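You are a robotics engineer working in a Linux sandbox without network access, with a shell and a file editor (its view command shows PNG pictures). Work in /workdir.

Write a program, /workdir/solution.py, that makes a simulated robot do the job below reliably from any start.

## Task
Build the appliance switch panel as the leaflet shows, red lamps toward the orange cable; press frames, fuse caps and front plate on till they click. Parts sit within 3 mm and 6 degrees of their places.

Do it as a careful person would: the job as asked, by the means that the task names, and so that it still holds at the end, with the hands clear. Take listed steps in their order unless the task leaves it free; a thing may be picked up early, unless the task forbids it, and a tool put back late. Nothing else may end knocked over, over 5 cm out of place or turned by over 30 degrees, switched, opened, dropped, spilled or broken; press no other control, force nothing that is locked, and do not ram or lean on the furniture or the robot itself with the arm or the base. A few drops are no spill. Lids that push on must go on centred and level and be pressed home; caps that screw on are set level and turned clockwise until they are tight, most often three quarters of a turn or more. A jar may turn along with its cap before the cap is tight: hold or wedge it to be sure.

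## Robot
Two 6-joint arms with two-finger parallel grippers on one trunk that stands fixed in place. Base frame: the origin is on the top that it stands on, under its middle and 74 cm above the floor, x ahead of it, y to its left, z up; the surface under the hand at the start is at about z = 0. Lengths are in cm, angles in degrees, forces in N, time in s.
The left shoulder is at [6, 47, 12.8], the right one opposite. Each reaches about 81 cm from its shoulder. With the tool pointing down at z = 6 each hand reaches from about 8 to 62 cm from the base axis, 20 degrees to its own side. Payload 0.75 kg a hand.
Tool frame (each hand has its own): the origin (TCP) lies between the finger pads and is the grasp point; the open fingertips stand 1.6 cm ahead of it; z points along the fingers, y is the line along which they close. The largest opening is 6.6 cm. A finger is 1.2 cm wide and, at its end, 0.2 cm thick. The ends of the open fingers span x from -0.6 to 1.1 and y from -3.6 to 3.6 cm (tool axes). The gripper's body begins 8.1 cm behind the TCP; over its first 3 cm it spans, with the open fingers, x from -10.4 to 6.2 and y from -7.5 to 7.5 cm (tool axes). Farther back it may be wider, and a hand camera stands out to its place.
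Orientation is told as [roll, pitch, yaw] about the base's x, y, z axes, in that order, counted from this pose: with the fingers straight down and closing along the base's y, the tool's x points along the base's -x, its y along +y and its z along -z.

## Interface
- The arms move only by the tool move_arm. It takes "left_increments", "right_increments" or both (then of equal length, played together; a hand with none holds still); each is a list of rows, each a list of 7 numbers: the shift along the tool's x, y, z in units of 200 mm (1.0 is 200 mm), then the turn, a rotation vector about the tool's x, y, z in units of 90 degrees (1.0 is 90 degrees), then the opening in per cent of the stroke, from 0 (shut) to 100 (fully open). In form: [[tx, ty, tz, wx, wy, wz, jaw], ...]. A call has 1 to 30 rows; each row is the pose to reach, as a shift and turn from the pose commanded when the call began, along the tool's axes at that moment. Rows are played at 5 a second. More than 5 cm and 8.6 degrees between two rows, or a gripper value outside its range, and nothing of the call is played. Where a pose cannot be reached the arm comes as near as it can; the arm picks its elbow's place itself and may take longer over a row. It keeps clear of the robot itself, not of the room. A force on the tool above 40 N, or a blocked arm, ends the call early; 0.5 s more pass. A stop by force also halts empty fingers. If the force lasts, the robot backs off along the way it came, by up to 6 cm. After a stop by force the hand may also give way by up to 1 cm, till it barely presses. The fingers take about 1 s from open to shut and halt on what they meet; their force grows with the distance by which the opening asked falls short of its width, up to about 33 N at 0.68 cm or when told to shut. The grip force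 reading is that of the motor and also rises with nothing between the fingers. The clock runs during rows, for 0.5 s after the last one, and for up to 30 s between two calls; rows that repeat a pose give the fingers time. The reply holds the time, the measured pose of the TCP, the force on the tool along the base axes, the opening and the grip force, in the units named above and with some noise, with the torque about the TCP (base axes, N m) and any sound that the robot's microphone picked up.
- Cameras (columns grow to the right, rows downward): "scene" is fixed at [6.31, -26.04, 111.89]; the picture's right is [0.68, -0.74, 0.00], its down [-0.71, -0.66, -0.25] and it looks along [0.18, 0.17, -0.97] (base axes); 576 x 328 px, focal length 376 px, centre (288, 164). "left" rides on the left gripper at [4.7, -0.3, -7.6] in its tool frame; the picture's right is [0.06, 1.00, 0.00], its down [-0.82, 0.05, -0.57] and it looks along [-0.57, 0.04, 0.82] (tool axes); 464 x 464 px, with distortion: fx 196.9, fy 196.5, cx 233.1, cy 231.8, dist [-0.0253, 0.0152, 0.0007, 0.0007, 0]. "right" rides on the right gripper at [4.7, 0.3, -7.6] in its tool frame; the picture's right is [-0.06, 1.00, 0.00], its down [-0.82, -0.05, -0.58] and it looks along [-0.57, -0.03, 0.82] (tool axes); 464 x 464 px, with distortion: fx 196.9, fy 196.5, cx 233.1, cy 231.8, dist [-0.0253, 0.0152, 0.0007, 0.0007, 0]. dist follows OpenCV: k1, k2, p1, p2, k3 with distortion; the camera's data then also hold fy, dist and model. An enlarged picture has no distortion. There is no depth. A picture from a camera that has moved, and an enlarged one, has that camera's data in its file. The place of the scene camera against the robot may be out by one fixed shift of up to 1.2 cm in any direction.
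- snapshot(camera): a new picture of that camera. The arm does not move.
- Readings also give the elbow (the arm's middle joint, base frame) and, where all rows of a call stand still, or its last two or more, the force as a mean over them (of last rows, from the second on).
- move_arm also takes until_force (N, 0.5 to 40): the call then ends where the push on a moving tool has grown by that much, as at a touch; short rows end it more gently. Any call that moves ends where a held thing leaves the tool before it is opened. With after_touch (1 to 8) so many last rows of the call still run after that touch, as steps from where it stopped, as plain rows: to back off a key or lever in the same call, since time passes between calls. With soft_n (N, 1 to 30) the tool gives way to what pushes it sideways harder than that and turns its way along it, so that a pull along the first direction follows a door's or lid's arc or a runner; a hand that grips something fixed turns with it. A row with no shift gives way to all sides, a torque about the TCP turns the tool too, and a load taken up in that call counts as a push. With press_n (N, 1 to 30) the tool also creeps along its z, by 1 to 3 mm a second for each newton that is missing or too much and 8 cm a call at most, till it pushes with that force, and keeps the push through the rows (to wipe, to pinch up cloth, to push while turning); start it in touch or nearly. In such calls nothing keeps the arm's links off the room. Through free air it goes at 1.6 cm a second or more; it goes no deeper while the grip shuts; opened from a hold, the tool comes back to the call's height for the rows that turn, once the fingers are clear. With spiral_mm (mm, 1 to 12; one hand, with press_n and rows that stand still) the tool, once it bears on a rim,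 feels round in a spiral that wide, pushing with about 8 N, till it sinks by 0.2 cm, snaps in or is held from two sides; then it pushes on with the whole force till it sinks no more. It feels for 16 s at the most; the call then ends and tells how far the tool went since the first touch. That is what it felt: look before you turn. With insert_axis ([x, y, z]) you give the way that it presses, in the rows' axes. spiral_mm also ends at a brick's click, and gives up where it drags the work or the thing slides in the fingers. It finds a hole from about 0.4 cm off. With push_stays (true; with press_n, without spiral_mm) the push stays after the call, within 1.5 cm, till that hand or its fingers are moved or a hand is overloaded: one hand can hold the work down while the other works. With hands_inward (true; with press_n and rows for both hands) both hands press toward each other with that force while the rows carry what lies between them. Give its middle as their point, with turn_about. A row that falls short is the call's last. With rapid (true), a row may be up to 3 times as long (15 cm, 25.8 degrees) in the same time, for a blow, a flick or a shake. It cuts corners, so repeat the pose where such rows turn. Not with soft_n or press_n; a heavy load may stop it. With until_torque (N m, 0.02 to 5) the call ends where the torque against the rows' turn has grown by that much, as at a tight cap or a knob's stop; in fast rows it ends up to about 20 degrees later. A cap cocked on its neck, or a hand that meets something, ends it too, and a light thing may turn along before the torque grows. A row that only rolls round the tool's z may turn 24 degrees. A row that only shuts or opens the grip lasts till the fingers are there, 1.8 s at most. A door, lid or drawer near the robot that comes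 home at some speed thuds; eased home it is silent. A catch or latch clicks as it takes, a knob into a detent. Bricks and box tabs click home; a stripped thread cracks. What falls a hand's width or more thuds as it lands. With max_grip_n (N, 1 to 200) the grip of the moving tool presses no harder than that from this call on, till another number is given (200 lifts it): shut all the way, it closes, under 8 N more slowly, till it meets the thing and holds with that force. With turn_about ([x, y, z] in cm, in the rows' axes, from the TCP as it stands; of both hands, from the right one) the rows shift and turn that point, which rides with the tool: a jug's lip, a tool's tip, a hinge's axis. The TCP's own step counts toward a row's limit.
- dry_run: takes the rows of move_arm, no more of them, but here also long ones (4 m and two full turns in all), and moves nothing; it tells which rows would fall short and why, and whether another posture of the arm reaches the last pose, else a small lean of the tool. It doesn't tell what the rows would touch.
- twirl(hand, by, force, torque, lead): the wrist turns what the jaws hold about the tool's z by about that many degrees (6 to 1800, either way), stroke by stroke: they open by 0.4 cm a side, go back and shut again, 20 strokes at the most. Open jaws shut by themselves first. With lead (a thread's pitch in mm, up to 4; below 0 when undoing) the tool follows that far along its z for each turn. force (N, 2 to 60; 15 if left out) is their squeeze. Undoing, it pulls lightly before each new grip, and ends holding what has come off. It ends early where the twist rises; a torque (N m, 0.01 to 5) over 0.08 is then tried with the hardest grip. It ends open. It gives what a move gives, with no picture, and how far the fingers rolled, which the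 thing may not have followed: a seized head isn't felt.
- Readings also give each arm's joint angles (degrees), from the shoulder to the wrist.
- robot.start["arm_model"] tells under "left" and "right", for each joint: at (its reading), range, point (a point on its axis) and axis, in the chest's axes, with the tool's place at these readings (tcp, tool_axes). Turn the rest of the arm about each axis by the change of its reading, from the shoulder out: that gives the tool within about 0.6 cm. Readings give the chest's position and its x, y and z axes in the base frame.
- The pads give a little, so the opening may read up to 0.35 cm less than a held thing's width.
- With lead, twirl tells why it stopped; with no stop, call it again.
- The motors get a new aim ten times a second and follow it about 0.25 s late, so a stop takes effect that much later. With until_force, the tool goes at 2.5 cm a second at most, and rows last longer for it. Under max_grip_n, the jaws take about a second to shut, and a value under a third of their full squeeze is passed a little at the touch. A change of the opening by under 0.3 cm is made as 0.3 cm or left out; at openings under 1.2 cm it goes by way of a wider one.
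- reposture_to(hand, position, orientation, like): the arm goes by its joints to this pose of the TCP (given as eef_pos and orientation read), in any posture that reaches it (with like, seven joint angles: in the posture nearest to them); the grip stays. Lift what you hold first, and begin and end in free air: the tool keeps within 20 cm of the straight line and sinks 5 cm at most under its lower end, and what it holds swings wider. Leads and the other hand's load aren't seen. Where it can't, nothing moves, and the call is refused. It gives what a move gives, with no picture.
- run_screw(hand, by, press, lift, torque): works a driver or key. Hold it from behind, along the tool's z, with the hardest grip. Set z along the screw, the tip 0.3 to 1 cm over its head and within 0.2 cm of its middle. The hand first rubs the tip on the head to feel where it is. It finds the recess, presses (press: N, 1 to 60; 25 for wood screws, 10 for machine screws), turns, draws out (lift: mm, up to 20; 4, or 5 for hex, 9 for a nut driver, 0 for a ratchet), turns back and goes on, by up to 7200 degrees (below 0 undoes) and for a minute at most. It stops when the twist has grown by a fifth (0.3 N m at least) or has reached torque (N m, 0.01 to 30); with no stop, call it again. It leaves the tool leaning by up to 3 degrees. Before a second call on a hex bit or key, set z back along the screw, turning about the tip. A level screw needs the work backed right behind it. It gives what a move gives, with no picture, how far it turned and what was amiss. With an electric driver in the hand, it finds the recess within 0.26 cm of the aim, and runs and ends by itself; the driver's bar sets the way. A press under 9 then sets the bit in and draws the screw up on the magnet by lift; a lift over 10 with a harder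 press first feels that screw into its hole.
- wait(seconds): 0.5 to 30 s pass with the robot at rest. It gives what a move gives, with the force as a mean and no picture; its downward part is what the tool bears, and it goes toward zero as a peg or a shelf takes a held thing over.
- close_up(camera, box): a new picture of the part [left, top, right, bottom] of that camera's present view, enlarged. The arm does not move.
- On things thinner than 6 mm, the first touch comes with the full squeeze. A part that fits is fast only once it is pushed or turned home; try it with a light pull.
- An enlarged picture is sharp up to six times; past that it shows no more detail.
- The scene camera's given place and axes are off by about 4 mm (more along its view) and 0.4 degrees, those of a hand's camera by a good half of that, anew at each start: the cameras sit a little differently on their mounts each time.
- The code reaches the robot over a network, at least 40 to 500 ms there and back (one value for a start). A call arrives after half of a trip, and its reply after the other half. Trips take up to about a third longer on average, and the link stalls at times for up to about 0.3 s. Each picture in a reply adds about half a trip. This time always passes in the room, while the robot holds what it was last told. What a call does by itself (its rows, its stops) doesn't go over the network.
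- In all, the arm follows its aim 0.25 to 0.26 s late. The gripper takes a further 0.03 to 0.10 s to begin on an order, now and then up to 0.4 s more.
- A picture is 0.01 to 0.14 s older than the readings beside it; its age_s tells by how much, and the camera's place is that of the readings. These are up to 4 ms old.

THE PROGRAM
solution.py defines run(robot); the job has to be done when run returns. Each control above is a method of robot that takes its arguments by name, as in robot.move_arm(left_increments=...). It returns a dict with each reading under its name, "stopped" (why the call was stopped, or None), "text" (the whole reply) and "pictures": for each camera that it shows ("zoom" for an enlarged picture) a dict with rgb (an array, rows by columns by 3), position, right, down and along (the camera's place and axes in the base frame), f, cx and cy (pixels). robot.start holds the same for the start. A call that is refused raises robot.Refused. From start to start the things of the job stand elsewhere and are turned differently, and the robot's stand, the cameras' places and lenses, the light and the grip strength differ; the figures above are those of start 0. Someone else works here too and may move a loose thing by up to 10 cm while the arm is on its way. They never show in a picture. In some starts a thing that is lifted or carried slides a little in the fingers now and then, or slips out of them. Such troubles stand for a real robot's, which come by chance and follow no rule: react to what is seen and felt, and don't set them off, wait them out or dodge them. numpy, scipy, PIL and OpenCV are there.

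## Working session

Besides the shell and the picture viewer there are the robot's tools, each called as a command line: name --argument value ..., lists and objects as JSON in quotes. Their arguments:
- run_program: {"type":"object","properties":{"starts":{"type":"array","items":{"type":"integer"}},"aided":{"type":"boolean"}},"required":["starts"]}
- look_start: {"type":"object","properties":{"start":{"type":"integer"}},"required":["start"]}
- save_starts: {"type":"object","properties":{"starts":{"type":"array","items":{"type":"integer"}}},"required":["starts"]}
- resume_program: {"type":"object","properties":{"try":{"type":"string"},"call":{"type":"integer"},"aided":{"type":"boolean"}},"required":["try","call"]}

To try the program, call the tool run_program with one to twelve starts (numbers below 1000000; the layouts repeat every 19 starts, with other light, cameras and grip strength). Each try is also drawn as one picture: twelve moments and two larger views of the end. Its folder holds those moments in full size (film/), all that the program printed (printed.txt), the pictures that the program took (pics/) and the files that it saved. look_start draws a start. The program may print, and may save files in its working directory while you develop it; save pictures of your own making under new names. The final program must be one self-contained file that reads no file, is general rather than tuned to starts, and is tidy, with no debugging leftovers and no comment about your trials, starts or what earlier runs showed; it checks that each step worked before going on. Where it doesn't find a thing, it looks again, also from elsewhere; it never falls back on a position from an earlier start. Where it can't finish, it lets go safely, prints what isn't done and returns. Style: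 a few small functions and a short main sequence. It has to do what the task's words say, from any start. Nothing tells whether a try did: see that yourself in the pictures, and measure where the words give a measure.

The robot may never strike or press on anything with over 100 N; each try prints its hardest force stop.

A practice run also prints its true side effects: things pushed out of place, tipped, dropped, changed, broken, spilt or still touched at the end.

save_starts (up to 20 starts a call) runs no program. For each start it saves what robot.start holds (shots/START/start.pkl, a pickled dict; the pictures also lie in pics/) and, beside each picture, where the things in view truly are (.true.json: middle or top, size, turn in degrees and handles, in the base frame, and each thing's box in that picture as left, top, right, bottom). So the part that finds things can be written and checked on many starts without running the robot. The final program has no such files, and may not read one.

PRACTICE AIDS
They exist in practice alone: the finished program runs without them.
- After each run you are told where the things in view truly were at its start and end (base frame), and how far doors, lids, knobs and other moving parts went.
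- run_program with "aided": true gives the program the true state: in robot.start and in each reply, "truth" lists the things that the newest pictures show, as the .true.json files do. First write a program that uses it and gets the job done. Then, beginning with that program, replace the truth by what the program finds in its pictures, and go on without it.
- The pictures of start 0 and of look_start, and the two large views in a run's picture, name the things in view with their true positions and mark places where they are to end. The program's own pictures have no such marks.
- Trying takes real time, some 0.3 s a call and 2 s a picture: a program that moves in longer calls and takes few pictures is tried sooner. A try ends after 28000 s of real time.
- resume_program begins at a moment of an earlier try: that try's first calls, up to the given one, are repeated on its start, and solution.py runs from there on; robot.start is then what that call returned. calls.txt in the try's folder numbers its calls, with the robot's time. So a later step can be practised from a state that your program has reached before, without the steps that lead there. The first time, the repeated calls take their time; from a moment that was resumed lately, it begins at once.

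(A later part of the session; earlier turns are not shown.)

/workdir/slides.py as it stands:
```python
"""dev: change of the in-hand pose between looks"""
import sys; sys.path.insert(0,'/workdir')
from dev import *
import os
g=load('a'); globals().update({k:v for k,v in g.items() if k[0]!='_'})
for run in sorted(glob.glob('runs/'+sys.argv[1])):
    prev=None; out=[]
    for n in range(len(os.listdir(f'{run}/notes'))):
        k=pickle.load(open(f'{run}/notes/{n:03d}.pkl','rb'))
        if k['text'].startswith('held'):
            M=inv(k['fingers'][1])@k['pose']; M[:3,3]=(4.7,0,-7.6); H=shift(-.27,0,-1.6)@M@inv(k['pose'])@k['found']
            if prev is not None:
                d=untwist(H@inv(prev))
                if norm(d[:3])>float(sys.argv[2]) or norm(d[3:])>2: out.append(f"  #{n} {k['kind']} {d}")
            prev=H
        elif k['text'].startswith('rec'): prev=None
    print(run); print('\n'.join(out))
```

run_program --starts '[0,2,3,4,5,7,9,10,12,13,15,18]' --aided true

```text
start 0: the program ran to its end; ended at 1063 s after 663 calls; force stops 2, the hardest at 47 N; side effects: none; picture: runs/026_start0/film.png
truly, at the start (base frame, cm): fridge switch module middle [24.0, 22.5, 3.1], turned -33.0 degrees; fuse module middle [34.3, -24.0, 3.3], turned -86.0 degrees; cartridge fuse middle [23.0, -25.1, 2.5], turned -90.0 degrees; hood switch module middle [28.0, 5.9, 3.1], turned -122.0 degrees; fuse module middle [31.2, -49.8, 3.3], turned -121.0 degrees; cartridge fuse middle [23.0, -32.3, 2.5], turned -90.0 degrees; washer switch module middle [14.9, -5.2, 1.9], turned 76.0 degrees; fuse module middle [34.5, -29.1, 3.3], turned -72.0 degrees; cartridge fuse middle [23.0, -28.7, 2.5], turned -90.0 degrees; hob switch module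 middle [21.6, 33.1, 3.1], turned 55.0 degrees; fuse module middle [47.5, -32.2, 3.3], turned 90.0 degrees; cartridge fuse middle [23.0, -35.9, 2.5], turned -90.0 degrees; grid frame middle [45.5, 12.0, 2.3], turned -90.0 degrees; grid frame middle [36.7, 12.0, 2.3], turned -90.0 degrees; fuse cap middle [27.7, -24.0, 2.1], turned -90.0 degrees; fuse cap middle [27.7, -29.2, 2.1], turned -90.0 degrees
truly, at the end (base frame, cm): fridge switch module middle [36.9, -5.4, 6.9], turned -89.0 degrees; fuse module middle [31.0, -5.5, 7.1], turned -90.0 degrees; cartridge fuse middle [31.0, -5.5, 8.8], turned 132.0 degrees; hood switch module middle [36.9, -7.9, 6.9], turned -90.0 degrees; fuse module middle [31.0, -13.1, 7.1], turned -90.0 degrees; washer switch module middle [37.0, -10.4, 6.9], turned -89.0 degrees; fuse module middle [31.0, -8.0, 7.1], turned -89.0 degrees; hob switch module middle [37.0, -13.0, 6.9], turned -90.0 degrees; fuse module middle [31.0, -10.5, 7.1], turned 90.0 degrees; grid frame middle [31.0, -9.2, 6.9], turned -89.0 degrees; grid frame middle [37.0, -9.2, 6.9], turned -89.0 degrees; fuse cap middle [31.0, -5.5, 9.6], turned -159.0 degrees; fuse cap middle [31.0, -8.0, 9.6], turned -123.0 degrees; fuse cap middle [31.0, -10.5, 9.6], turned -119.0 degrees; fuse cap middle [31.0, -13.1, 9.6], turned -163.0 degrees; front plate middle [34.0, -9.2, 7.2], turned -90.0 degrees

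start 2: the program ran to its end; ended at 976 s after 622 calls; force stops 0; side effects: gs cap3 is still touched; picture: runs/026_start2/film.png
truly, at the start (base frame, cm): fridge switch module middle [16.4, 15.3, 1.9], turned 75.0 degrees; fuse module middle [37.1, -22.0, 3.3], turned 102.0 degrees; cartridge fuse middle [23.0, -15.1, 2.5], turned -90.0 degrees; fuse module middle [45.9, -21.7, 3.3], turned 72.0 degrees; cartridge fuse middle [23.0, -22.3, 2.5], turned -90.0 degrees; washer switch module middle [26.9, 36.7, 3.1], turned -77.0 degrees; fuse module middle [30.6, -39.3, 3.3], turned 77.0 degrees; cartridge fuse middle [23.0, -18.7, 2.5], turned -90.0 degrees; hob switch module middle [27.5, 22.8, 3.1], turned -77.0 degrees; fuse module middle [34.7, -32.3, 3.3], turned -171.0 degrees; cartridge fuse middle [23.0, -25.9, 2.5], turned -90.0 degrees; grid frame middle [45.5, 22.0, 2.3], turned -90.0 degrees; grid frame middle [36.7, 22.0, 2.3], turned -90.0 degrees; fuse cap middle [27.7, -14.0, 2.1], turned -90.0 degrees; fuse cap middle [27.7, -19.2, 2.1], turned -90.0 degrees; fuse cap middle [27.7, -24.4, 2.1], turned -90.0 degrees
truly, at the end (base frame, cm): fridge switch module middle [36.3, 5.4, 6.9], turned -91.0 degrees; fuse module middle [30.3, 5.5, 7.1], turned -90.0 degrees; cartridge fuse middle [30.3, 5.6, 8.8], turned 62.0 degrees; fuse module middle [30.3, 3.1, 7.1], turned -90.0 degrees; washer switch module middle [36.2, 0.4, 6.9], turned -91.0 degrees; fuse module middle [30.2, -2.1, 7.1], turned -90.0 degrees; cartridge fuse middle [30.2, 0.5, 8.8], turned 7.0 degrees; hob switch module middle [36.2, -2.1, 6.9], turned -91.0 degrees; fuse module middle [30.3, 0.4, 7.1], turned -90.0 degrees; cartridge fuse middle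 [30.1, -2.1, 9.4], turned -30.0 degrees; grid frame middle [30.3, 1.7, 6.9], turned -90.0 degrees; grid frame middle [36.3, 1.7, 6.9], turned 89.0 degrees; fuse cap middle [30.3, 5.5, 9.6], turned 167.0 degrees; fuse cap middle [30.3, 3.1, 9.6], turned 51.0 degrees; fuse cap middle [30.6, 0.5, 11.8], turned 179.0 degrees; fuse cap middle [27.7, -29.6, 2.1], turned -90.0 degrees
crash r/src/i_job.py", line 182, in fill
    recover(world, move.hand)
    ~~~~~~~^^^^^^^^^^^^^^^^^^
  File "/workdir/src/i_job.py", line 164, in recover
    raise Stuck("still held")
sol.Stuck: still held

start 3: the program ran to its end; ended at 1065 s after 686 calls; force stops 2, the hardest at 49 N; side effects: none; picture: runs/026_start3/film.png
truly, at the start (base frame, cm): fridge switch module middle [20.2, 12.9, 3.1], turned 158.0 degrees; fuse module middle [34.3, -14.0, 3.3], turned -86.0 degrees; cartridge fuse middle [23.0, -15.1, 2.5], turned -90.0 degrees; hood switch module middle [20.5, 28.4, 3.1], turned 91.0 degrees; fuse module middle [36.2, -19.6, 3.3], turned -113.0 degrees; cartridge fuse middle [23.0, -22.3, 2.5], turned -90.0 degrees; washer switch module middle [13.7, 6.0, 1.9], turned -71.0 degrees; fuse module middle [31.1, -40.3, 3.3], turned 50.0 degrees; cartridge fuse middle [23.0, -18.7, 2.5], turned -90.0 degrees; hob switch module middle [24.7, 19.0, 3.1], turned 82.0 degrees; fuse module middle [32.3, -30.2, 3.3], turned 15.0 degrees; cartridge fuse middle [23.0, -25.9, 2.5], turned -90.0 degrees; grid frame middle [45.5, 22.0, 2.3], turned -90.0 degrees; grid frame middle [36.7, 22.0, 2.3], turned -90.0 degrees; fuse cap middle [27.7, -14.0, 2.1], turned -90.0 degrees; fuse cap middle [27.7, -19.2, 2.1], turned -90.0 degrees
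truly, at the end (base frame, cm): fridge switch module middle [36.7, 4.9, 6.9], turned -90.0 degrees; fuse module middle [30.7, 4.9, 7.1], turned -90.0 degrees; cartridge fuse middle [30.8, 4.9, 8.8], turned 17.0 degrees; hood switch module middle [36.7, 2.3, 6.9], turned -90.0 degrees; fuse module middle [30.7, 2.3, 7.1], turned 90.0 degrees; washer switch module middle [36.7, -0.2, 6.9], turned -90.0 degrees; fuse module middle [30.8, -2.7, 7.1], turned 90.0 degrees; hob switch module middle [36.7, -2.7, 6.9], turned -90.0 degrees; fuse module middle [30.7, -0.2, 7.1], turned 90.0 degrees; grid frame middle [30.7, 1.0, 6.9], turned -90.0 degrees; grid frame middle [36.7, 1.0, 6.9], turned 90.0 degrees; fuse cap middle [30.7, 4.9, 9.6], turned 166.0 degrees; fuse cap middle [30.7, 2.3, 9.6], turned 23.0 degrees; fuse cap middle [30.7, -0.2, 9.6], turned 58.0 degrees; fuse cap middle [30.8, -2.7, 9.6], turned 66.0 degrees; front plate middle [33.7, 1.1, 7.4], turned -89.0 degrees

start 4: the program ran to its end; ended at 1134 s after 735 calls; force stops 1, the hardest at 45 N; side effects: none; picture: runs/026_start4/film.png
truly, at the start (base frame, cm): fridge switch module middle [17.2, 25.3, 2.4], turned -63.0 degrees; fuse module middle [34.3, -9.0, 3.3], turned -86.0 degrees; cartridge fuse middle [23.0, -10.1, 2.5], turned -90.0 degrees; hood switch module middle [15.5, 11.8, 1.2], turned -156.0 degrees; fuse module middle [35.7, -14.8, 3.3], turned -116.0 degrees; cartridge fuse middle [23.0, -17.3, 2.5], turned -90.0 degrees; washer switch module middle [16.3, -6.5, 1.9], turned -62.0 degrees; fuse module middle [32.2, -24.0, 3.3], turned 170.0 degrees; cartridge fuse middle [23.0, -13.7, 2.5], turned -90.0 degrees; hob switch module middle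 [20.1, 33.7, 3.1], turned -86.0 degrees; fuse module middle [32.5, -34.4, 3.3], turned 145.0 degrees; cartridge fuse middle [23.0, -20.9, 2.5], turned -90.0 degrees; grid frame middle [45.5, 27.0, 2.3], turned -90.0 degrees; grid frame middle [36.7, 27.0, 2.3], turned -90.0 degrees; fuse cap middle [27.7, -9.0, 2.1], turned -90.0 degrees; fuse cap middle [27.7, -14.2, 2.1], turned -90.0 degrees
truly, at the end (base frame, cm): fridge switch module middle [36.8, 9.9, 6.9], turned -90.0 degrees; fuse module middle [30.8, 9.9, 7.1], turned -90.0 degrees; cartridge fuse middle [30.8, 9.8, 8.8], turned -27.0 degrees; hood switch module middle [36.8, 7.3, 6.9], turned -90.0 degrees; fuse module middle [30.8, 7.3, 7.1], turned -90.0 degrees; washer switch module middle [36.8, 4.8, 6.9], turned -90.0 degrees; fuse module middle [30.8, 4.8, 7.1], turned 90.0 degrees; hob switch module middle [36.7, 2.2, 6.9], turned -90.0 degrees; fuse module middle [30.7, 2.2, 7.1], turned 90.0 degrees; grid frame middle [30.8, 6.0, 6.9], turned -90.0 degrees; grid frame middle [36.8, 6.0, 6.9], turned 90.0 degrees; fuse cap middle [30.8, 9.8, 9.7], turned -44.0 degrees; fuse cap middle [30.8, 7.3, 9.6], turned 15.0 degrees; fuse cap middle [30.8, 4.8, 9.6], turned 17.0 degrees; fuse cap middle [30.7, 2.2, 9.6], turned 172.0 degrees; front plate middle [33.8, 6.0, 7.2], turned -91.0 degrees

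start 5: the program ran to its end; ended at 930 s after 671 calls; force stops 1, the hardest at 42 N; side effects: none; picture: runs/026_start5/film.png
truly, at the start (base frame, cm): fridge switch module middle [16.0, 13.1, 1.9], turned -25.0 degrees; fuse module middle [34.3, -9.0, 3.3], turned -86.0 degrees; cartridge fuse middle [23.0, -10.1, 2.5], turned -90.0 degrees; hood switch module middle [15.5, 25.3, 1.9], turned -58.0 degrees; fuse module middle [33.9, -14.6, 3.3], turned -89.0 degrees; cartridge fuse middle [23.0, -17.3, 2.5], turned -90.0 degrees; washer switch module middle [20.8, 16.6, 3.1], turned 178.0 degrees; fuse module middle [34.3, -20.2, 3.3], turned -92.0 degrees; cartridge fuse middle [23.0, -13.7, 2.5], turned -90.0 degrees; hob switch module middle [23.1, 31.4, 3.1], turned -1.0 degrees; fuse module middle [32.1, -29.7, 3.3], turned -2.0 degrees; cartridge fuse middle [23.0, -20.9, 2.5], turned -90.0 degrees; grid frame middle [45.5, 27.0, 2.3], turned -90.0 degrees; grid frame middle [36.7, 27.0, 2.3], turned -90.0 degrees; fuse cap middle [27.0, -7.3, 2.1], turned -127.0 degrees; fuse cap middle [27.7, -14.2, 2.1], turned -90.0 degrees
truly, at the end (base frame, cm): fridge switch module middle [36.6, 10.3, 6.9], turned -89.0 degrees; fuse module middle [30.6, 10.2, 7.1], turned -89.0 degrees; hood switch module middle [36.6, 7.8, 6.9], turned -89.0 degrees; fuse module middle [30.7, 7.7, 7.1], turned -90.0 degrees; washer switch module middle [36.6, 5.2, 6.9], turned -89.0 degrees; fuse module middle [30.6, 5.1, 7.1], turned 91.0 degrees; hob switch module middle [36.7, 2.7, 6.9], turned -88.0 degrees; fuse module middle [30.7, 2.6, 7.1], turned 91.0 degrees; grid frame middle [30.6, 6.4, 6.9], turned 91.0 degrees; grid frame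 middle [36.6, 6.5, 6.9], turned -89.0 degrees; fuse cap middle [30.6, 10.2, 9.7], turned 120.0 degrees; fuse cap middle [30.7, 7.7, 9.6], turned 170.0 degrees; fuse cap middle [30.6, 5.1, 9.6], turned 30.0 degrees; fuse cap middle [30.7, 2.6, 9.6], turned 171.0 degrees; front plate middle [33.6, 6.5, 7.2], turned -89.0 degrees; switch box middle [34.6, 6.5, 4.3], turned -89.0 degrees

start 7: the program ran to its end; ended at 898 s after 665 calls; force stops 1, the hardest at 43 N; side effects: none; picture: runs/026_start7/film.png
truly, at the start (base frame, cm): fridge switch module middle [13.3, 6.5, 1.9], turned 13.0 degrees; fuse module middle [32.3, -35.7, 3.3], turned -103.0 degrees; cartridge fuse middle [23.0, -15.1, 2.5], turned -90.0 degrees; hood switch module middle [15.3, 20.1, 1.9], turned -98.0 degrees; fuse module middle [35.2, -15.5, 3.3], turned 142.0 degrees; cartridge fuse middle [23.0, -22.3, 2.5], turned -90.0 degrees; washer switch module middle [22.0, 17.9, 3.1], turned -65.0 degrees; fuse module middle [34.3, -25.2, 3.3], turned -92.0 degrees; cartridge fuse middle [23.0, -18.7, 2.5], turned -90.0 degrees; hob switch module middle [21.3, 28.8, 3.1], turned -122.0 degrees; fuse module middle [33.9, -30.8, 3.3], turned -95.0 degrees; cartridge fuse middle [23.0, -25.9, 2.5], turned -90.0 degrees; grid frame middle [45.5, 22.0, 2.3], turned -90.0 degrees; grid frame middle [36.7, 22.0, 2.3], turned -90.0 degrees; fuse cap middle [27.7, -14.0, 2.1], turned -90.0 degrees; fuse cap middle [27.7, -19.2, 2.1], turned -90.0 degrees
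truly, at the end (base frame, cm): fridge switch module middle [36.6, 5.2, 6.9], turned -90.0 degrees; fuse module middle [30.6, -2.5, 7.1], turned 90.0 degrees; cartridge fuse middle [30.6, 5.3, 8.8], turned 21.0 degrees; hood switch module middle [36.6, 2.6, 6.9], turned -90.0 degrees; fuse module middle [30.6, 5.2, 7.1], turned 90.0 degrees; cartridge fuse middle [30.6, 2.7, 8.8], turned 16.0 degrees; washer switch module middle [36.6, 0.1, 6.9], turned -91.0 degrees; fuse module middle [30.6, 2.6, 7.1], turned 90.0 degrees; cartridge fuse middle [30.6, 0.1, 8.8], turned 15.0 degrees; hob switch module middle [36.6, -2.5, 6.9], turned -90.0 degrees; fuse module middle [30.6, 0.1, 7.1], turned 90.0 degrees; grid frame middle [30.6, 1.4, 6.9], turned -90.0 degrees; grid frame middle [36.6, 1.4, 6.9], turned 90.0 degrees; fuse cap middle [30.6, 5.2, 9.6], turned 165.0 degrees; fuse cap middle [30.6, 2.6, 9.6], turned 29.0 degrees; fuse cap middle [30.6, 0.1, 9.6], turned 58.0 degrees

start 9: the program ran to its end; ended at 993 s after 670 calls; force stops 0; side effects: none; picture: runs/026_start9/film.png
truly, at the start (base frame, cm): fridge switch module middle [17.3, -3.1, 1.9], turned 14.0 degrees; fuse module middle [34.3, -14.0, 3.3], turned -86.0 degrees; hood switch module middle [23.7, 18.0, 3.1], turned -81.0 degrees; fuse module middle [33.9, -19.6, 3.3], turned -89.0 degrees; washer switch module middle [13.5, 16.8, 1.9], turned -19.0 degrees; fuse module middle [33.4, -25.6, 3.3], turned 113.0 degrees; hob switch module middle [22.2, 22.4, 3.1], turned 93.0 degrees; fuse module middle [31.1, -32.5, 3.3], turned 0.0 degrees; cartridge fuse middle [23.0, -25.9, 2.5], turned -90.0 degrees; grid frame middle [45.5, 22.0, 2.3], turned -90.0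 degrees; grid frame middle [36.7, 22.0, 2.3], turned -90.0 degrees; fuse cap middle [27.7, -14.0, 2.1], turned -90.0 degrees; fuse cap middle [27.7, -19.2, 2.1], turned -90.0 degrees; fuse cap middle [27.7, -24.4, 2.1], turned -90.0 degrees; fuse cap middle [27.7, -29.6, 2.1], turned -90.0 degrees; front plate middle [45.5, -32.5, 3.9], turned -90.0 degrees
truly, at the end (base frame, cm): fridge switch module middle [36.5, 4.7, 6.9], turned -89.0 degrees; fuse module middle [30.5, 4.6, 7.1], turned -90.0 degrees; hood switch module middle [36.6, 2.1, 6.9], turned -89.0 degrees; fuse module middle [30.5, 2.1, 7.1], turned 90.0 degrees; washer switch module middle [36.6, -0.4, 6.9], turned -90.0 degrees; fuse module middle [30.6, -0.5, 7.1], turned -90.0 degrees; hob switch module middle [36.6, -3.0, 6.9], turned -89.0 degrees; fuse module middle [30.5, -3.0, 7.1], turned 90.0 degrees; grid frame middle [30.5, 0.8, 6.9], turned -90.0 degrees; grid frame middle [36.5, 0.8, 6.9], turned 90.0 degrees; fuse cap middle [30.5, 4.6, 9.6], turned 167.0 degrees; fuse cap middle [30.5, 2.1, 9.6], turned 32.0 degrees; fuse cap middle [30.6, -0.5, 9.6], turned -178.0 degrees; fuse cap middle [30.5, -3.0, 9.6], turned 65.0 degrees; front plate middle [33.5, 0.8, 7.2], turned -89.0 degrees

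start 10: the program ran to its end; ended at 1095 s after 646 calls; force stops 0; side effects: none; picture: runs/026_start10/film.png
truly, at the start (base frame, cm): fridge switch module middle [29.2, 33.8, 3.1], turned -165.0 degrees; fuse module middle [42.1, -31.2, 3.3], turned -42.0 degrees; cartridge fuse middle [23.0, -25.1, 2.5], turned -90.0 degrees; hood switch module middle [21.4, 20.2, 3.1], turned 83.0 degrees; fuse module middle [35.1, -30.9, 3.3], turned -99.0 degrees; cartridge fuse middle [23.0, -32.3, 2.5], turned -90.0 degrees; washer switch module middle [14.5, -14.9, 1.9], turned -13.0 degrees; fuse module middle [33.9, -23.4, 3.3], turned -177.0 degrees; cartridge fuse middle [23.0, -28.7, 2.5], turned -90.0 degrees; hob switch module middle [15.7, 30.0, 1.2], turned 148.0 degrees; fuse module middle [34.5, -38.1, 3.3], turned 9.0 degrees; cartridge fuse middle [23.0, -35.9, 2.5], turned -90.0 degrees; grid frame middle [45.5, 12.0, 2.3], turned -90.0 degrees; grid frame middle [36.7, 12.0, 2.3], turned -90.0 degrees; fuse cap middle [27.7, -24.0, 2.1], turned -90.0 degrees; fuse cap middle [27.7, -29.2, 2.1], turned -90.0 degrees
truly, at the end (base frame, cm): fridge switch module middle [36.7, -5.4, 6.9], turned -90.0 degrees; fuse module middle [30.6, -10.5, 7.1], turned 90.0 degrees; hood switch module middle [36.6, -8.0, 6.9], turned -90.0 degrees; fuse module middle [30.7, -8.0, 7.1], turned -90.0 degrees; washer switch module middle [36.6, -10.6, 6.9], turned -90.0 degrees; fuse module middle [30.7, -5.4, 7.1], turned -90.0 degrees; hob switch module middle [15.7, 30.0, 1.2], turned 148.0 degrees; fuse module middle [30.6, -13.0, 7.1], turned 90.0 degrees; grid frame middle [30.7, -9.2, 6.9], turned -90.0 degrees; grid frame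 middle [36.7, -9.3, 6.9], turned -90.0 degrees; fuse cap middle [30.7, -5.4, 9.6], turned 63.0 degrees; fuse cap middle [30.7, -8.0, 9.6], turned -75.0 degrees; fuse cap middle [30.6, -10.5, 9.6], turned 26.0 degrees; fuse cap middle [30.6, -13.0, 9.6], turned -69.0 degrees; front plate middle [33.7, -9.2, 7.2], turned -90.0 degrees; switch box middle [34.7, -9.3, 4.3], turned -90.0 degrees

start 12: the program ran to its end; ended at 1009 s after 714 calls; force stops 1, the hardest at 42 N; side effects: none; picture: runs/026_start12/film.png
truly, at the start (base frame, cm): fridge switch module middle [22.8, 40.1, 3.1], turned -1.0 degrees; fuse module middle [32.5, -14.2, 3.3], turned 32.0 degrees; cartridge fuse middle [23.0, -15.1, 2.5], turned -90.0 degrees; hood switch module middle [28.0, 40.0, 3.1], turned 11.0 degrees; fuse module middle [33.9, -19.6, 3.3], turned -89.0 degrees; cartridge fuse middle [23.0, -22.3, 2.5], turned -90.0 degrees; washer switch module middle [16.0, 17.0, 2.3], turned -96.0 degrees; fuse module middle [30.3, -38.1, 3.3], turned 21.0 degrees; cartridge fuse middle [23.0, -18.7, 2.5], turned -90.0 degrees; hob switch module middle [17.2, 30.4, 2.4], turned -73.0 degrees; fuse module middle [33.8, -24.3, 3.3], turned -69.0 degrees; cartridge fuse middle [23.0, -25.9, 2.5], turned -90.0 degrees; grid frame middle [45.5, 22.0, 2.3], turned -90.0 degrees; grid frame middle [36.7, 22.0, 2.3], turned -90.0 degrees; fuse cap middle [27.7, -14.0, 2.1], turned -90.0 degrees; fuse cap middle [27.7, -19.2, 2.1], turned -90.0 degrees
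truly, at the end (base frame, cm): fridge switch module middle [34.7, 6.1, 6.9], turned -89.0 degrees; fuse module middle [28.7, 6.0, 7.1], turned -90.0 degrees; cartridge fuse middle [28.7, 6.0, 8.8], turned 17.0 degrees; hood switch module middle [34.8, 3.5, 6.9], turned -90.0 degrees; fuse module middle [28.8, 3.5, 7.1], turned 90.0 degrees; washer switch module middle [34.8, 1.0, 6.9], turned -89.0 degrees; fuse module middle [28.9, -1.6, 7.1], turned 91.0 degrees; hob switch module middle [34.8, -1.5, 6.9], turned -89.0 degrees; fuse module middle [28.8, 0.9, 7.1], turned 91.0 degrees; grid frame middle [28.8, 2.2, 6.9], turned -90.0 degrees; grid frame middle [34.8, 2.3, 6.9], turned 90.0 degrees; fuse cap middle [28.7, 6.0, 9.6], turned 16.0 degrees; fuse cap middle [28.8, 3.5, 9.6], turned 32.0 degrees; fuse cap middle [28.8, 0.9, 9.6], turned 114.0 degrees; fuse cap middle [28.9, -1.6, 9.6], turned 65.0 degrees; front plate middle [31.8, 2.3, 7.4], turned -89.0 degrees

start 13: the program ran to its end; ended at 1103 s after 719 calls; force stops 0; side effects: none; picture: runs/026_start13/film.png
truly, at the start (base frame, cm): fridge switch module middle [20.0, 32.7, 3.1], turned -72.0 degrees; fuse module middle [34.3, -14.0, 3.3], turned -86.0 degrees; cartridge fuse middle [23.0, -15.1, 2.5], turned -90.0 degrees; hood switch module middle [23.7, 24.7, 3.1], turned -94.0 degrees; fuse module middle [33.9, -19.6, 3.3], turned -89.0 degrees; cartridge fuse middle [23.0, -22.3, 2.5], turned -90.0 degrees; washer switch module middle [13.1, -3.6, 1.9], turned -15.0 degrees; fuse module middle [34.3, -25.2, 3.3], turned -92.0 degrees; cartridge fuse middle [23.0, -18.7, 2.5], turned -90.0 degrees; hob switch module middle [16.8, 17.9, 2.3], turned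 -100.0 degrees; fuse module middle [31.8, -34.5, 3.3], turned -160.0 degrees; cartridge fuse middle [23.0, -25.9, 2.5], turned -90.0 degrees; grid frame middle [45.5, 22.0, 2.3], turned -90.0 degrees; grid frame middle [36.7, 22.0, 2.3], turned -90.0 degrees; fuse cap middle [27.7, -14.0, 2.1], turned -90.0 degrees; fuse cap middle [27.7, -19.2, 2.1], turned -90.0 degrees
truly, at the end (base frame, cm): fridge switch module middle [36.6, 4.9, 6.9], turned -90.0 degrees; fuse module middle [30.6, 4.8, 7.1], turned 90.0 degrees; cartridge fuse middle [30.6, 4.9, 8.8], turned 18.0 degrees; hood switch module middle [36.6, 2.3, 6.9], turned -91.0 degrees; fuse module middle [30.6, 2.3, 7.1], turned 90.0 degrees; cartridge fuse middle [30.5, 2.3, 8.8], turned 14.0 degrees; washer switch module middle [36.5, -0.2, 6.9], turned -90.0 degrees; fuse module middle [30.5, -0.2, 7.1], turned 90.0 degrees; cartridge fuse middle [30.5, -0.3, 8.8], turned 39.0 degrees; hob switch module middle [36.6, -2.8, 6.9], turned -90.0 degrees; fuse module middle [30.5, -2.8, 7.1], turned -90.0 degrees; grid frame middle [30.6, 1.1, 6.9], turned -90.0 degrees; grid frame middle [36.6, 1.1, 6.9], turned 90.0 degrees; fuse cap middle [30.6, 4.8, 9.6], turned 18.0 degrees; fuse cap middle [30.6, 2.3, 9.6], turned 5.0 degrees; fuse cap middle [30.5, -0.2, 9.6], turned 60.0 degrees

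start 15: the program ran to its end; ended at 1020 s after 693 calls; force stops 2, the hardest at 43 N; side effects: none; picture: runs/026_start15/film.png
truly, at the start (base frame, cm): fridge switch module middle [16.7, 3.8, 1.9], turned 12.0 degrees; fuse module middle [30.5, -31.3, 3.3], turned 37.0 degrees; cartridge fuse middle [23.0, -10.1, 2.5], turned -90.0 degrees; hood switch module middle [26.4, 22.2, 3.1], turned 88.0 degrees; fuse module middle [35.2, -11.8, 3.3], turned 88.0 degrees; cartridge fuse middle [23.0, -17.3, 2.5], turned -90.0 degrees; washer switch module middle [15.8, 31.5, 1.9], turned -116.0 degrees; fuse module middle [34.3, -20.2, 3.3], turned -92.0 degrees; cartridge fuse middle [23.0, -13.7, 2.5], turned -90.0 degrees; hob switch module middle [16.4, 22.6, 1.9], turned 157.0 degrees; fuse module middle [33.9, -25.8, 3.3], turned -95.0 degrees; cartridge fuse middle [23.0, -20.9, 2.5], turned -90.0 degrees; grid frame middle [45.5, 27.0, 2.3], turned -90.0 degrees; grid frame middle [36.7, 27.0, 2.3], turned -90.0 degrees; fuse cap middle [27.7, -9.0, 2.1], turned -90.0 degrees; fuse cap middle [27.7, -14.2, 2.1], turned -90.0 degrees
truly, at the end (base frame, cm): fridge switch module middle [37.0, 10.3, 6.9], turned -91.0 degrees; fuse module middle [30.8, 2.7, 7.1], turned -91.0 degrees; hood switch module middle [36.9, 7.8, 6.9], turned -91.0 degrees; fuse module middle [31.0, 10.4, 7.1], turned 89.0 degrees; washer switch module middle [7.3, 29.6, 1.9], turned -115.0 degrees; fuse module middle [30.9, 7.9, 7.1], turned 89.0 degrees; hob switch module middle [36.8, 2.7, 6.9], turned -91.0 degrees; fuse module middle [30.8, 5.3, 7.1], turned 89.0 degrees; grid frame middle [30.9, 6.6, 6.9], turned 89.0 degrees; grid frame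 middle [36.9, 6.5, 6.9], turned -91.0 degrees; fuse cap middle [31.0, 10.4, 9.7], turned -151.0 degrees; fuse cap middle [30.9, 7.9, 9.6], turned 166.0 degrees; fuse cap middle [30.8, 5.3, 9.6], turned 22.0 degrees; fuse cap middle [30.8, 2.7, 9.6], turned 164.0 degrees; front plate middle [34.1, 6.3, 8.4], turned -96.0 degrees; switch box middle [34.9, 6.5, 4.3], turned -91.0 degrees

start 18: the program ran to its end; ended at 1190 s after 720 calls; force stops 4, the hardest at 44 N; side effects: none; picture: runs/026_start18/film.png
truly, at the start (base frame, cm): fridge switch module middle [15.0, -0.3, 1.9], turned -164.0 degrees; fuse module middle [36.4, -24.6, 3.3], turned -118.0 degrees; cartridge fuse middle [23.0, -25.1, 2.5], turned -90.0 degrees; hood switch module middle [30.0, 30.0, 3.1], turned -11.0 degrees; fuse module middle [33.9, -29.6, 3.3], turned -89.0 degrees; cartridge fuse middle [23.0, -32.3, 2.5], turned -90.0 degrees; washer switch module middle [21.7, 6.8, 3.1], turned 74.0 degrees; fuse module middle [34.3, -35.2, 3.3], turned -92.0 degrees; cartridge fuse middle [23.0, -28.7, 2.5], turned -90.0 degrees; hob switch module middle [14.6, 25.7, 1.2], turned 17.0 degrees; fuse module middle [31.4, -44.7, 3.3], turned -31.0 degrees; cartridge fuse middle [23.0, -35.9, 2.5], turned -90.0 degrees; grid frame middle [45.5, 12.0, 2.3], turned -90.0 degrees; grid frame middle [36.7, 12.0, 2.3], turned -90.0 degrees; fuse cap middle [27.7, -24.0, 2.1], turned -90.0 degrees; fuse cap middle [27.7, -29.2, 2.1], turned -90.0 degrees
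truly, at the end (base frame, cm): fridge switch module middle [37.5, -4.2, 6.9], turned -88.0 degrees; fuse module middle [31.6, -4.3, 7.1], turned -89.0 degrees; hood switch module middle [37.6, -6.7, 6.9], turned -88.0 degrees; fuse module middle [31.6, -6.9, 7.1], turned -89.0 degrees; washer switch module middle [37.6, -9.3, 6.9], turned -88.0 degrees; fuse module middle [31.6, -9.4, 7.1], turned -89.0 degrees; hob switch module middle [37.7, -11.8, 6.9], turned -88.0 degrees; fuse module middle [31.6, -12.0, 7.1], turned 91.0 degrees; grid frame middle [31.6, -8.1, 6.9], turned 91.0 degrees; grid frame middle [37.6, -8.0, 6.9], turned -88.0 degrees; fuse cap middle [31.6, -4.3, 9.6], turned 33.0 degrees; fuse cap middle [31.6, -6.9, 9.6], turned -19.0 degrees; fuse cap middle [31.6, -9.5, 9.6], turned -103.0 degrees; fuse cap middle [31.6, -12.0, 9.6], turned -114.0 degrees; front plate middle [34.6, -8.3, 9.4], turned -89.0 degrees; switch kit board middle [35.5, -9.0, 2.1], turned -90.0 degrees
```

```bash
cd /workdir; for s in 0 2 3 4 5 7 9 10 12 13 15 18; do echo "== $s"; grep -E "^(MISHAP|STUCK|missing)" runs/026_start$s/log.txt | cut -c1-150 | uniq -c; grep -E "^click" runs/026_start$s/log.txt | awk '{printf "%s ", $2}'; echo; grep -E "^  \[" runs/026_start$s/log.txt | grep -v -E "spiral|heard: snap" | cut -c1-200; done
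```

```text
== 0
      1 missing []
True True True True True True False 
  [649] move_arm  1042.6 | stops so far: 1, the hardest at 40 N / stopped in row 3 (right hand): the force on the tool passed its limit at 40 N (the readings are from after the stop); the commanded po
  [658] move_arm  1054.0 | stops so far: 2, the hardest at 47 N / stopped in row 2 (right hand): the force on the tool passed its limit at 47 N (the readings are from after the stop); the commanded po
== 2
      1 missing []
      1 STUCK green switch at x 3, y 1.27 in the box no part for it could be reached
      1 MISHAP it is not where it was seen
      1 MISHAP it does not go in
      1 STUCK cap at x -3, y -1.27 in the box still held
True True True True 
== 3
      1 missing []
      4 MISHAP it is not where it was seen
True True True True True False False 
  [604] move_arm  936.9 | stops so far: 1, the hardest at 46 N / stopped in row 2 (right hand): the force on the tool passed its limit at 46 N (the readings are from after the stop); the commanded pos
  [681] move_arm  1056.2 | stops so far: 2, the hardest at 49 N / stopped in row 2 (right hand): the force on the tool passed its limit at 49 N (the readings are from after the stop); the commanded po
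== 4
      1 missing []
      1 MISHAP the fingers did not close on it
True True False True True True True 
  [547] move_arm  876.4 | stops so far: 1, the hardest at 45 N / stopped in row 2 (left hand): the force on the tool passed its limit at 45 N (the readings are from after the stop); the commanded pose
== 5
      1 missing []
True True False True True True True 
  [486] move_arm  698.9 | stops so far: 1, the hardest at 42 N / stopped in row 2 (left hand): the force on the tool passed its limit at 42 N (the readings are from after the stop); the commanded pose
== 7
      1 missing []
True True False True True True True 
  [485] move_arm  671.3 | heard: pop
  [488] move_arm  674.3 | stops so far: 1, the hardest at 43 N / stopped in row 2 (right hand): the force on the tool passed its limit at 43 N (the readings are from after the stop); the commanded pos
== 9
      1 missing []
True True True True True True True 
== 10
      1 missing []
      1 STUCK yellow switch at x 3, y -3.81 in the box no part for it could be reached
True True True True True True True 
== 12
      1 missing []
      1 MISHAP it is not where it was seen
True True True True True True False 
  [709] move_arm  1000.9 | stops so far: 1, the hardest at 42 N / stopped in row 2 (right hand): the force on the tool passed its limit at 42 N (the readings are from after the stop); the commanded po
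== 13
      1 missing []
      2 MISHAP it slipped out of the fingers
True True True True True True True 
  [78] move_arm  122.8 | heard: thud / stopped in row 6 (left hand): the held thing left the tool; the commanded pose is now the measured one
  [251] move_arm  378.0 | stopped in row 22 (left hand): the held thing left the tool; the commanded pose is now the measured one
== 15
      1 missing []
      1 MISHAP it is not where it was seen
      1 STUCK black switch at x 3, y -1.27 in the box no part for it could be reached
True True False True True True False 
  [511] move_arm  761.9 | stops so far: 1, the hardest at 41 N / stopped in row 2 (left hand): the force on the tool passed its limit at 41 N (the readings are from after the stop); the commanded pose
  [688] move_arm  1011.5 | stops so far: 2, the hardest at 43 N / stopped in row 2 (right hand): the force on the tool passed its limit at 43 N (the readings are from after the stop); the commanded po
== 18
      1 missing []
      1 MISHAP it is not where it was seen
True False True True True True False 
  [160] move_arm  257.8 | stops so far: 1, the hardest at 43 N / stopped in row 2 (left hand): the force on the tool passed its limit at 43 N (the readings are from after the stop); the commanded pose
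  [705] move_arm  1167.9 | stops so far: 2, the hardest at 43 N / stopped in row 2 (right hand): the force on the tool passed its limit at 40 N (the readings are from after the stop); the commanded po
  [707] move_arm  1170.7 | stops so far: 3, the hardest at 43 N / stopped in row 3 (right hand): the force on the tool passed its limit at 40 N (the readings are from after the stop); the commanded po
  [715] move_arm  1180.4 | stops so far: 4, the hardest at 44 N / stopped in row 2 (right hand): the force on the tool passed its limit at 44 N (the readings are from after the stop); the commanded po
```

```bash
cd /workdir; python3 slides.py '026*' .2 | cut -c1-100 | head -70
```

```text
runs/026_start0
  #74 black switch [-0.09  0.02  0.24  0.3   0.24  0.12]
  #142 fuse [ 0.2  -0.02 -0.04 -0.07 -0.05  0.01]
runs/026_start10
  #113 fuse [ 0.09  0.04  0.2   0.13 -0.58  0.01]
  #121 fuse [ 0.08 -0.    0.2  -0.08 -0.55  0.  ]
  #127 fuse [-0.2   0.01  0.34  0.45 -1.27 -0.02]
runs/026_start12
  #60 blue switch [-0.11  0.06  0.29 -0.17  3.38  0.02]
  #129 fuse [ 0.25  0.02  0.    0.05  0.17 -0.01]
  #150 fuse [-0.11 -0.05  0.22  0.01 -0.66 -0.  ]
runs/026_start13
  #34 frame [-0.01  0.01  0.22 -0.19  0.26  0.05]
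  #87 yellow switch [-0.1  -0.03  0.19  0.09 -0.31 -0.04]
  #100 fuse module [ 0.03 -0.04  0.37 -0.12  0.14  0.03]
runs/026_start15
  #63 blue switch [ 0.06 -0.   -0.2  -0.04  0.18 -0.05]
  #143 fuse [ 0.21  0.01 -0.36  0.04  0.47  0.02]
runs/026_start18
  #76 black switch [-0.06  0.03  0.2  -0.11  0.44 -0.04]
runs/026_start2
  #86 fuse module [ 0.04 -0.01  0.29  0.01 -0.38  0.12]
  #114 fuse [ 0.12 -0.01 -0.2   0.39  0.22 -0.08]
  #131 fuse [-0.25 -0.02  0.38  0.4  15.7  -0.01]
  #133 fuse [ 0.3  -0.02  0.09  0.1   0.15 -0.06]
  #160 cap [ 0.27 -0.01 -0.41 -0.04 -7.17 -0.01]
runs/026_start3
  #111 fuse [-0.07 -0.    0.19  0.13 -0.54 -0.03]
  #112 fuse [ 0.09  0.01 -0.29 -0.06  0.76 -0.01]
  #126 fuse [-0.1   0.01  0.19 -0.18 -0.68  0.03]
runs/026_start4
  #88 yellow switch [-0.03  0.    0.07 -0.32  2.49 -0.05]
  #103 fuse module [ 0.15 -0.    0.32  0.39  0.5  -0.43]
  #195 plate [0.12 0.01 0.17 0.14 0.75 0.07]
runs/026_start5
  #130 fuse [-0.1   0.01  0.18 -0.1  -0.7   0.03]
runs/026_start7
  #58 blue switch [ 0.07 -0.01  0.32 -0.07 -0.49 -0.01]
  #93 fuse module [ 0.03 -0.    0.24  0.3  -0.28  0.09]
  #114 fuse [ 0.12  0.01  0.27 -0.22 -0.28  0.05]
  #135 fuse [ 0.09 -0.01 -0.18  0.05  0.51 -0.01]
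runs/026_start9
  #114 fuse [ 0.2   0.02 -0.04  0.11  0.25 -0.  ]
  #121 fuse [ 0.2   0.02 -0.36 -0.27  0.6   0.06]
```

```bash
cd /workdir; show(){ awk -v n="[$2]" '{l[NR]=$0} index($0,"  " n)==1{k=NR} END{for(i=k-'$3';i<=k+'$4';i++) print substr(l[i],1,150)}' runs/026_start$1/log.txt; echo; }; show 4 547 20 6; show 7 488 16 6; show 18 160 14 6
```

```text
recognise cap [28.84 -9.33  2.14] 0 -1 0.85 0.50 #151
recognise cap [28.95 -9.34  2.04] 0 -10 0.88 0.44 #152
shut 1.48 [-0.    0.05 -0.09]
held 0.42 [-0.03  0.01  0.    0.06  0.01 -0.03] 0.43 [ 0.    0.   -0.05  0.05 -4.08 -0.02] #153
held 0.51 [-0.01  0.    0.02  0.03 -0.01 -0.03] 0.5 [ 0.    0.   -0.   -0.02 -2.4  -0.01] #154
held 0.47 [-0.    0.    0.01  0.01 -0.05 -0.  ] 0.44 [ 0.04 -0.01 -0.07  0.01 -4.99 -0.  ] #155
panel [np.float64(0.51), np.float64(0.52)] 1577 [ 0.05 -0.17 -0.03 -0.02 -0.2  -0.02] #156
over [0.03 0.03 1.75] [-0.54 -0.13  0.16]
peck [-0.03 -0.07  0.67] [-0.7  0.6  0.7]
down [0.09 0.01 0.01] [-1.5  2.3  5.7]
seated cap 0.67 [-0.06  0.04  0.24 -2.72 -3.27  1.09] #157
   truth [31.92  9.56  9.62] [('cartridge f', [30.7, 9.8, 8.8], -32.0, 0), ('fuse cap', [30.7, 9.9, 9.7], -45.0, 0)]
panel [np.float64(0.55), np.float64(0.55)] 1955 [ 0.04 -0.   -0.05 -0.01  0.06  0.07] #158
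touch [ 0.01 -0.1   0.17] [-2.7  4.1  4.2]
   press 0.5 [31.75  9.35 12.34] [-0.8  0.8  7.9] False
   press 1.0 [31.69  9.22 12.3 ] [-2.6 -0.4 17. ] False
   press 1.5 [31.7   9.19 12.28] [-3.9  1.8 20.8] False
   press 2.0 [31.71  9.17 12.29] [-3.6  2.5 26.6] False
   press 2.5 [31.71  9.16 12.3 ] [-5.7  3.3 32.6] False
   press 3.0 [31.69  8.99 12.34] [-7.   4.1 38.3] False
  [547] move_arm  876.4 | stops so far: 1, the hardest at 45 N / stopped in row 2 (left hand): the force on the tool passed its limit at 45 N (the rea
   press 3.5 [31.67  8.89 12.36] [-0.4  0.4  2.5] False
click False [ 0.12 -0.17  0.96]
panel [np.float64(0.58), np.float64(0.57)] 2073 [ 0.06 -0.04 -0.04  0.14 -0.1   0.03] #159
seated cap 0.72 [-0.05  0.01  0.37 -1.43 -1.55  1.37] #160
   truth [32.01  9.5   9.54] [('cartridge f', [30.8, 9.8, 8.8], -33.0, 0), ('fuse cap', [30.9, 9.8, 9.7], -15.0, 0)]
saved s15 at call 551 t 878.8 cpu 61

  [468] move_arm spiral 652.9 | the right tool went since the first touch: [0.05, 0.03, -0.29] / heard: snap / stopped in row 5 (right hand): it sank 
felt [ 0.14  0.2  -0.01] [ 0.8 -0.1  5.1]
seated cap 0.73 [ 0.07 -0.03  0.26  0.59  2.48 -0.75] #145
   truth [30.86  4.64  9.52] [('cartridge f', [30.5, 5.0, 8.8], 22.0, 0), ('fuse cap', [30.5, 5.0, 9.6], 165.0, 0)]
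panel [np.float64(0.6), np.float64(0.6)] 2097 [-0.    0.01  0.   -0.04  0.05  0.09] #146
touch [0.05 0.03 0.09] [-1.7 -4.3 -0.7]
   press 0.5 [30.94  4.74 12.1 ] [ 2.5  4.5 10.7] False
   press 1.0 [30.93  4.72 12.09] [ 1.2  3.2 13.5] False
   press 1.5 [30.94  4.72 12.1 ] [ 1.3  1.5 17.9] False
   press 2.0 [30.94  4.72 12.1 ] [ 0.1 -0.1 18.2] False
   press 2.5 [30.94  4.71 12.11] [-1.  -0.6 22.8] False
   press 3.0 [30.94  4.71 12.1 ] [-0.3 -1.4 26.3] False
  [485] move_arm  671.3 | heard: pop
   press 3.5 [30.99  4.75 12.09] [-1.2 -2.  29.7] True
   press 4.0 [31.04  4.76 12.06] [-0.1 -1.7 32.5] False
   press 4.5 [31.06  4.84 12.07] [-1.6 -2.5 36.8] False
  [488] move_arm  674.3 | stops so far: 1, the hardest at 43 N / stopped in row 2 (right hand): the force on the tool passed its limit at 43 N (the re
   press 5.0 [31.    4.93 12.18] [1.7 2.9 2.2] False
click False [0.11 0.19 1.22]
panel [np.float64(0.54), np.float64(0.54)] 1994 [ 0.02  0.12  0.02  0.32 -0.04 -0.58] #147
seated cap 0.68 [-0.1   0.02  0.08  0.6   0.81  0.23] #148
   truth [30.91  4.77  9.56] [('cartridge f', [30.7, 5.3, 8.8], 21.0, 0), ('fuse cap', [30.7, 5.3, 9.6], 165.0, 0)]
saved s15 at call 492 t 676.8 cpu 52

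over [-0.04  0.01  1.25] [-0.08  0.07 -0.08]
peck [ 0.1  -0.31  0.94] [-4.5  8.9  1.6]
  [140] move_arm spiral 230.1 | the left tool went since the first touch: [0.07, -0.24, -0.66] / stopped in row 5 (left hand): it sank and bears again
felt [ 0.19 -0.66  0.2 ] [-1.5  3.7 -0.9]
seated frame 0.14 [-0.25 -0.13  0.19 -1.51  0.66 -0.41] #51
   truth [29.83 -9.54  7.02] [('grid frame', [30.8, -9.8, 7.8], 90.0, 0)]
panel [np.float64(0.26), np.float64(0.27)] 955 [ 0.14  0.09  0.04  0.05 -0.02  0.43] #52
touch [ 0.11 -0.01  0.86] [-3.6 10.1 13.1]
   press 0.5 [29.94 -9.52  9.92] [ 1.4  0.  19.9] False
   press 1.0 [29.92 -9.51  9.93] [ 3.4 -2.7 23.4] False
   press 1.5 [29.92 -9.5   9.93] [ 3.6 -1.4 26.7] False
   press 2.0 [29.91 -9.5   9.93] [ 2.3  1.  30.7] False
   press 2.5 [29.9  -9.53  9.93] [ 1.1  1.3 34.3] False
   press 3.0 [29.9  -9.53  9.93] [ 2.2  0.4 37.3] False
  [160] move_arm  257.8 | stops so far: 1, the hardest at 43 N / stopped in row 2 (left hand): the force on the tool passed its limit at 43 N (the rea
   press 3.5 [29.93 -9.51  9.96] [-1.7  3.9  0.1] False
click False [-0.26 -0.25  0.91]
panel [np.float64(0.3), np.float64(0.29)] 1229 [ 0.18 -0.04  0.01  0.01 -0.1   0.54] #53
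seated frame 0.19 [-0.04  0.12  0.08 -1.29 -0.96 -0.89] #54
   truth [29.83 -9.54  7.02] [('grid frame', [30.7, -10.0, 7.8], 89.0, 0)]
saved s2 at call 164 t 260.8 cpu 23
```

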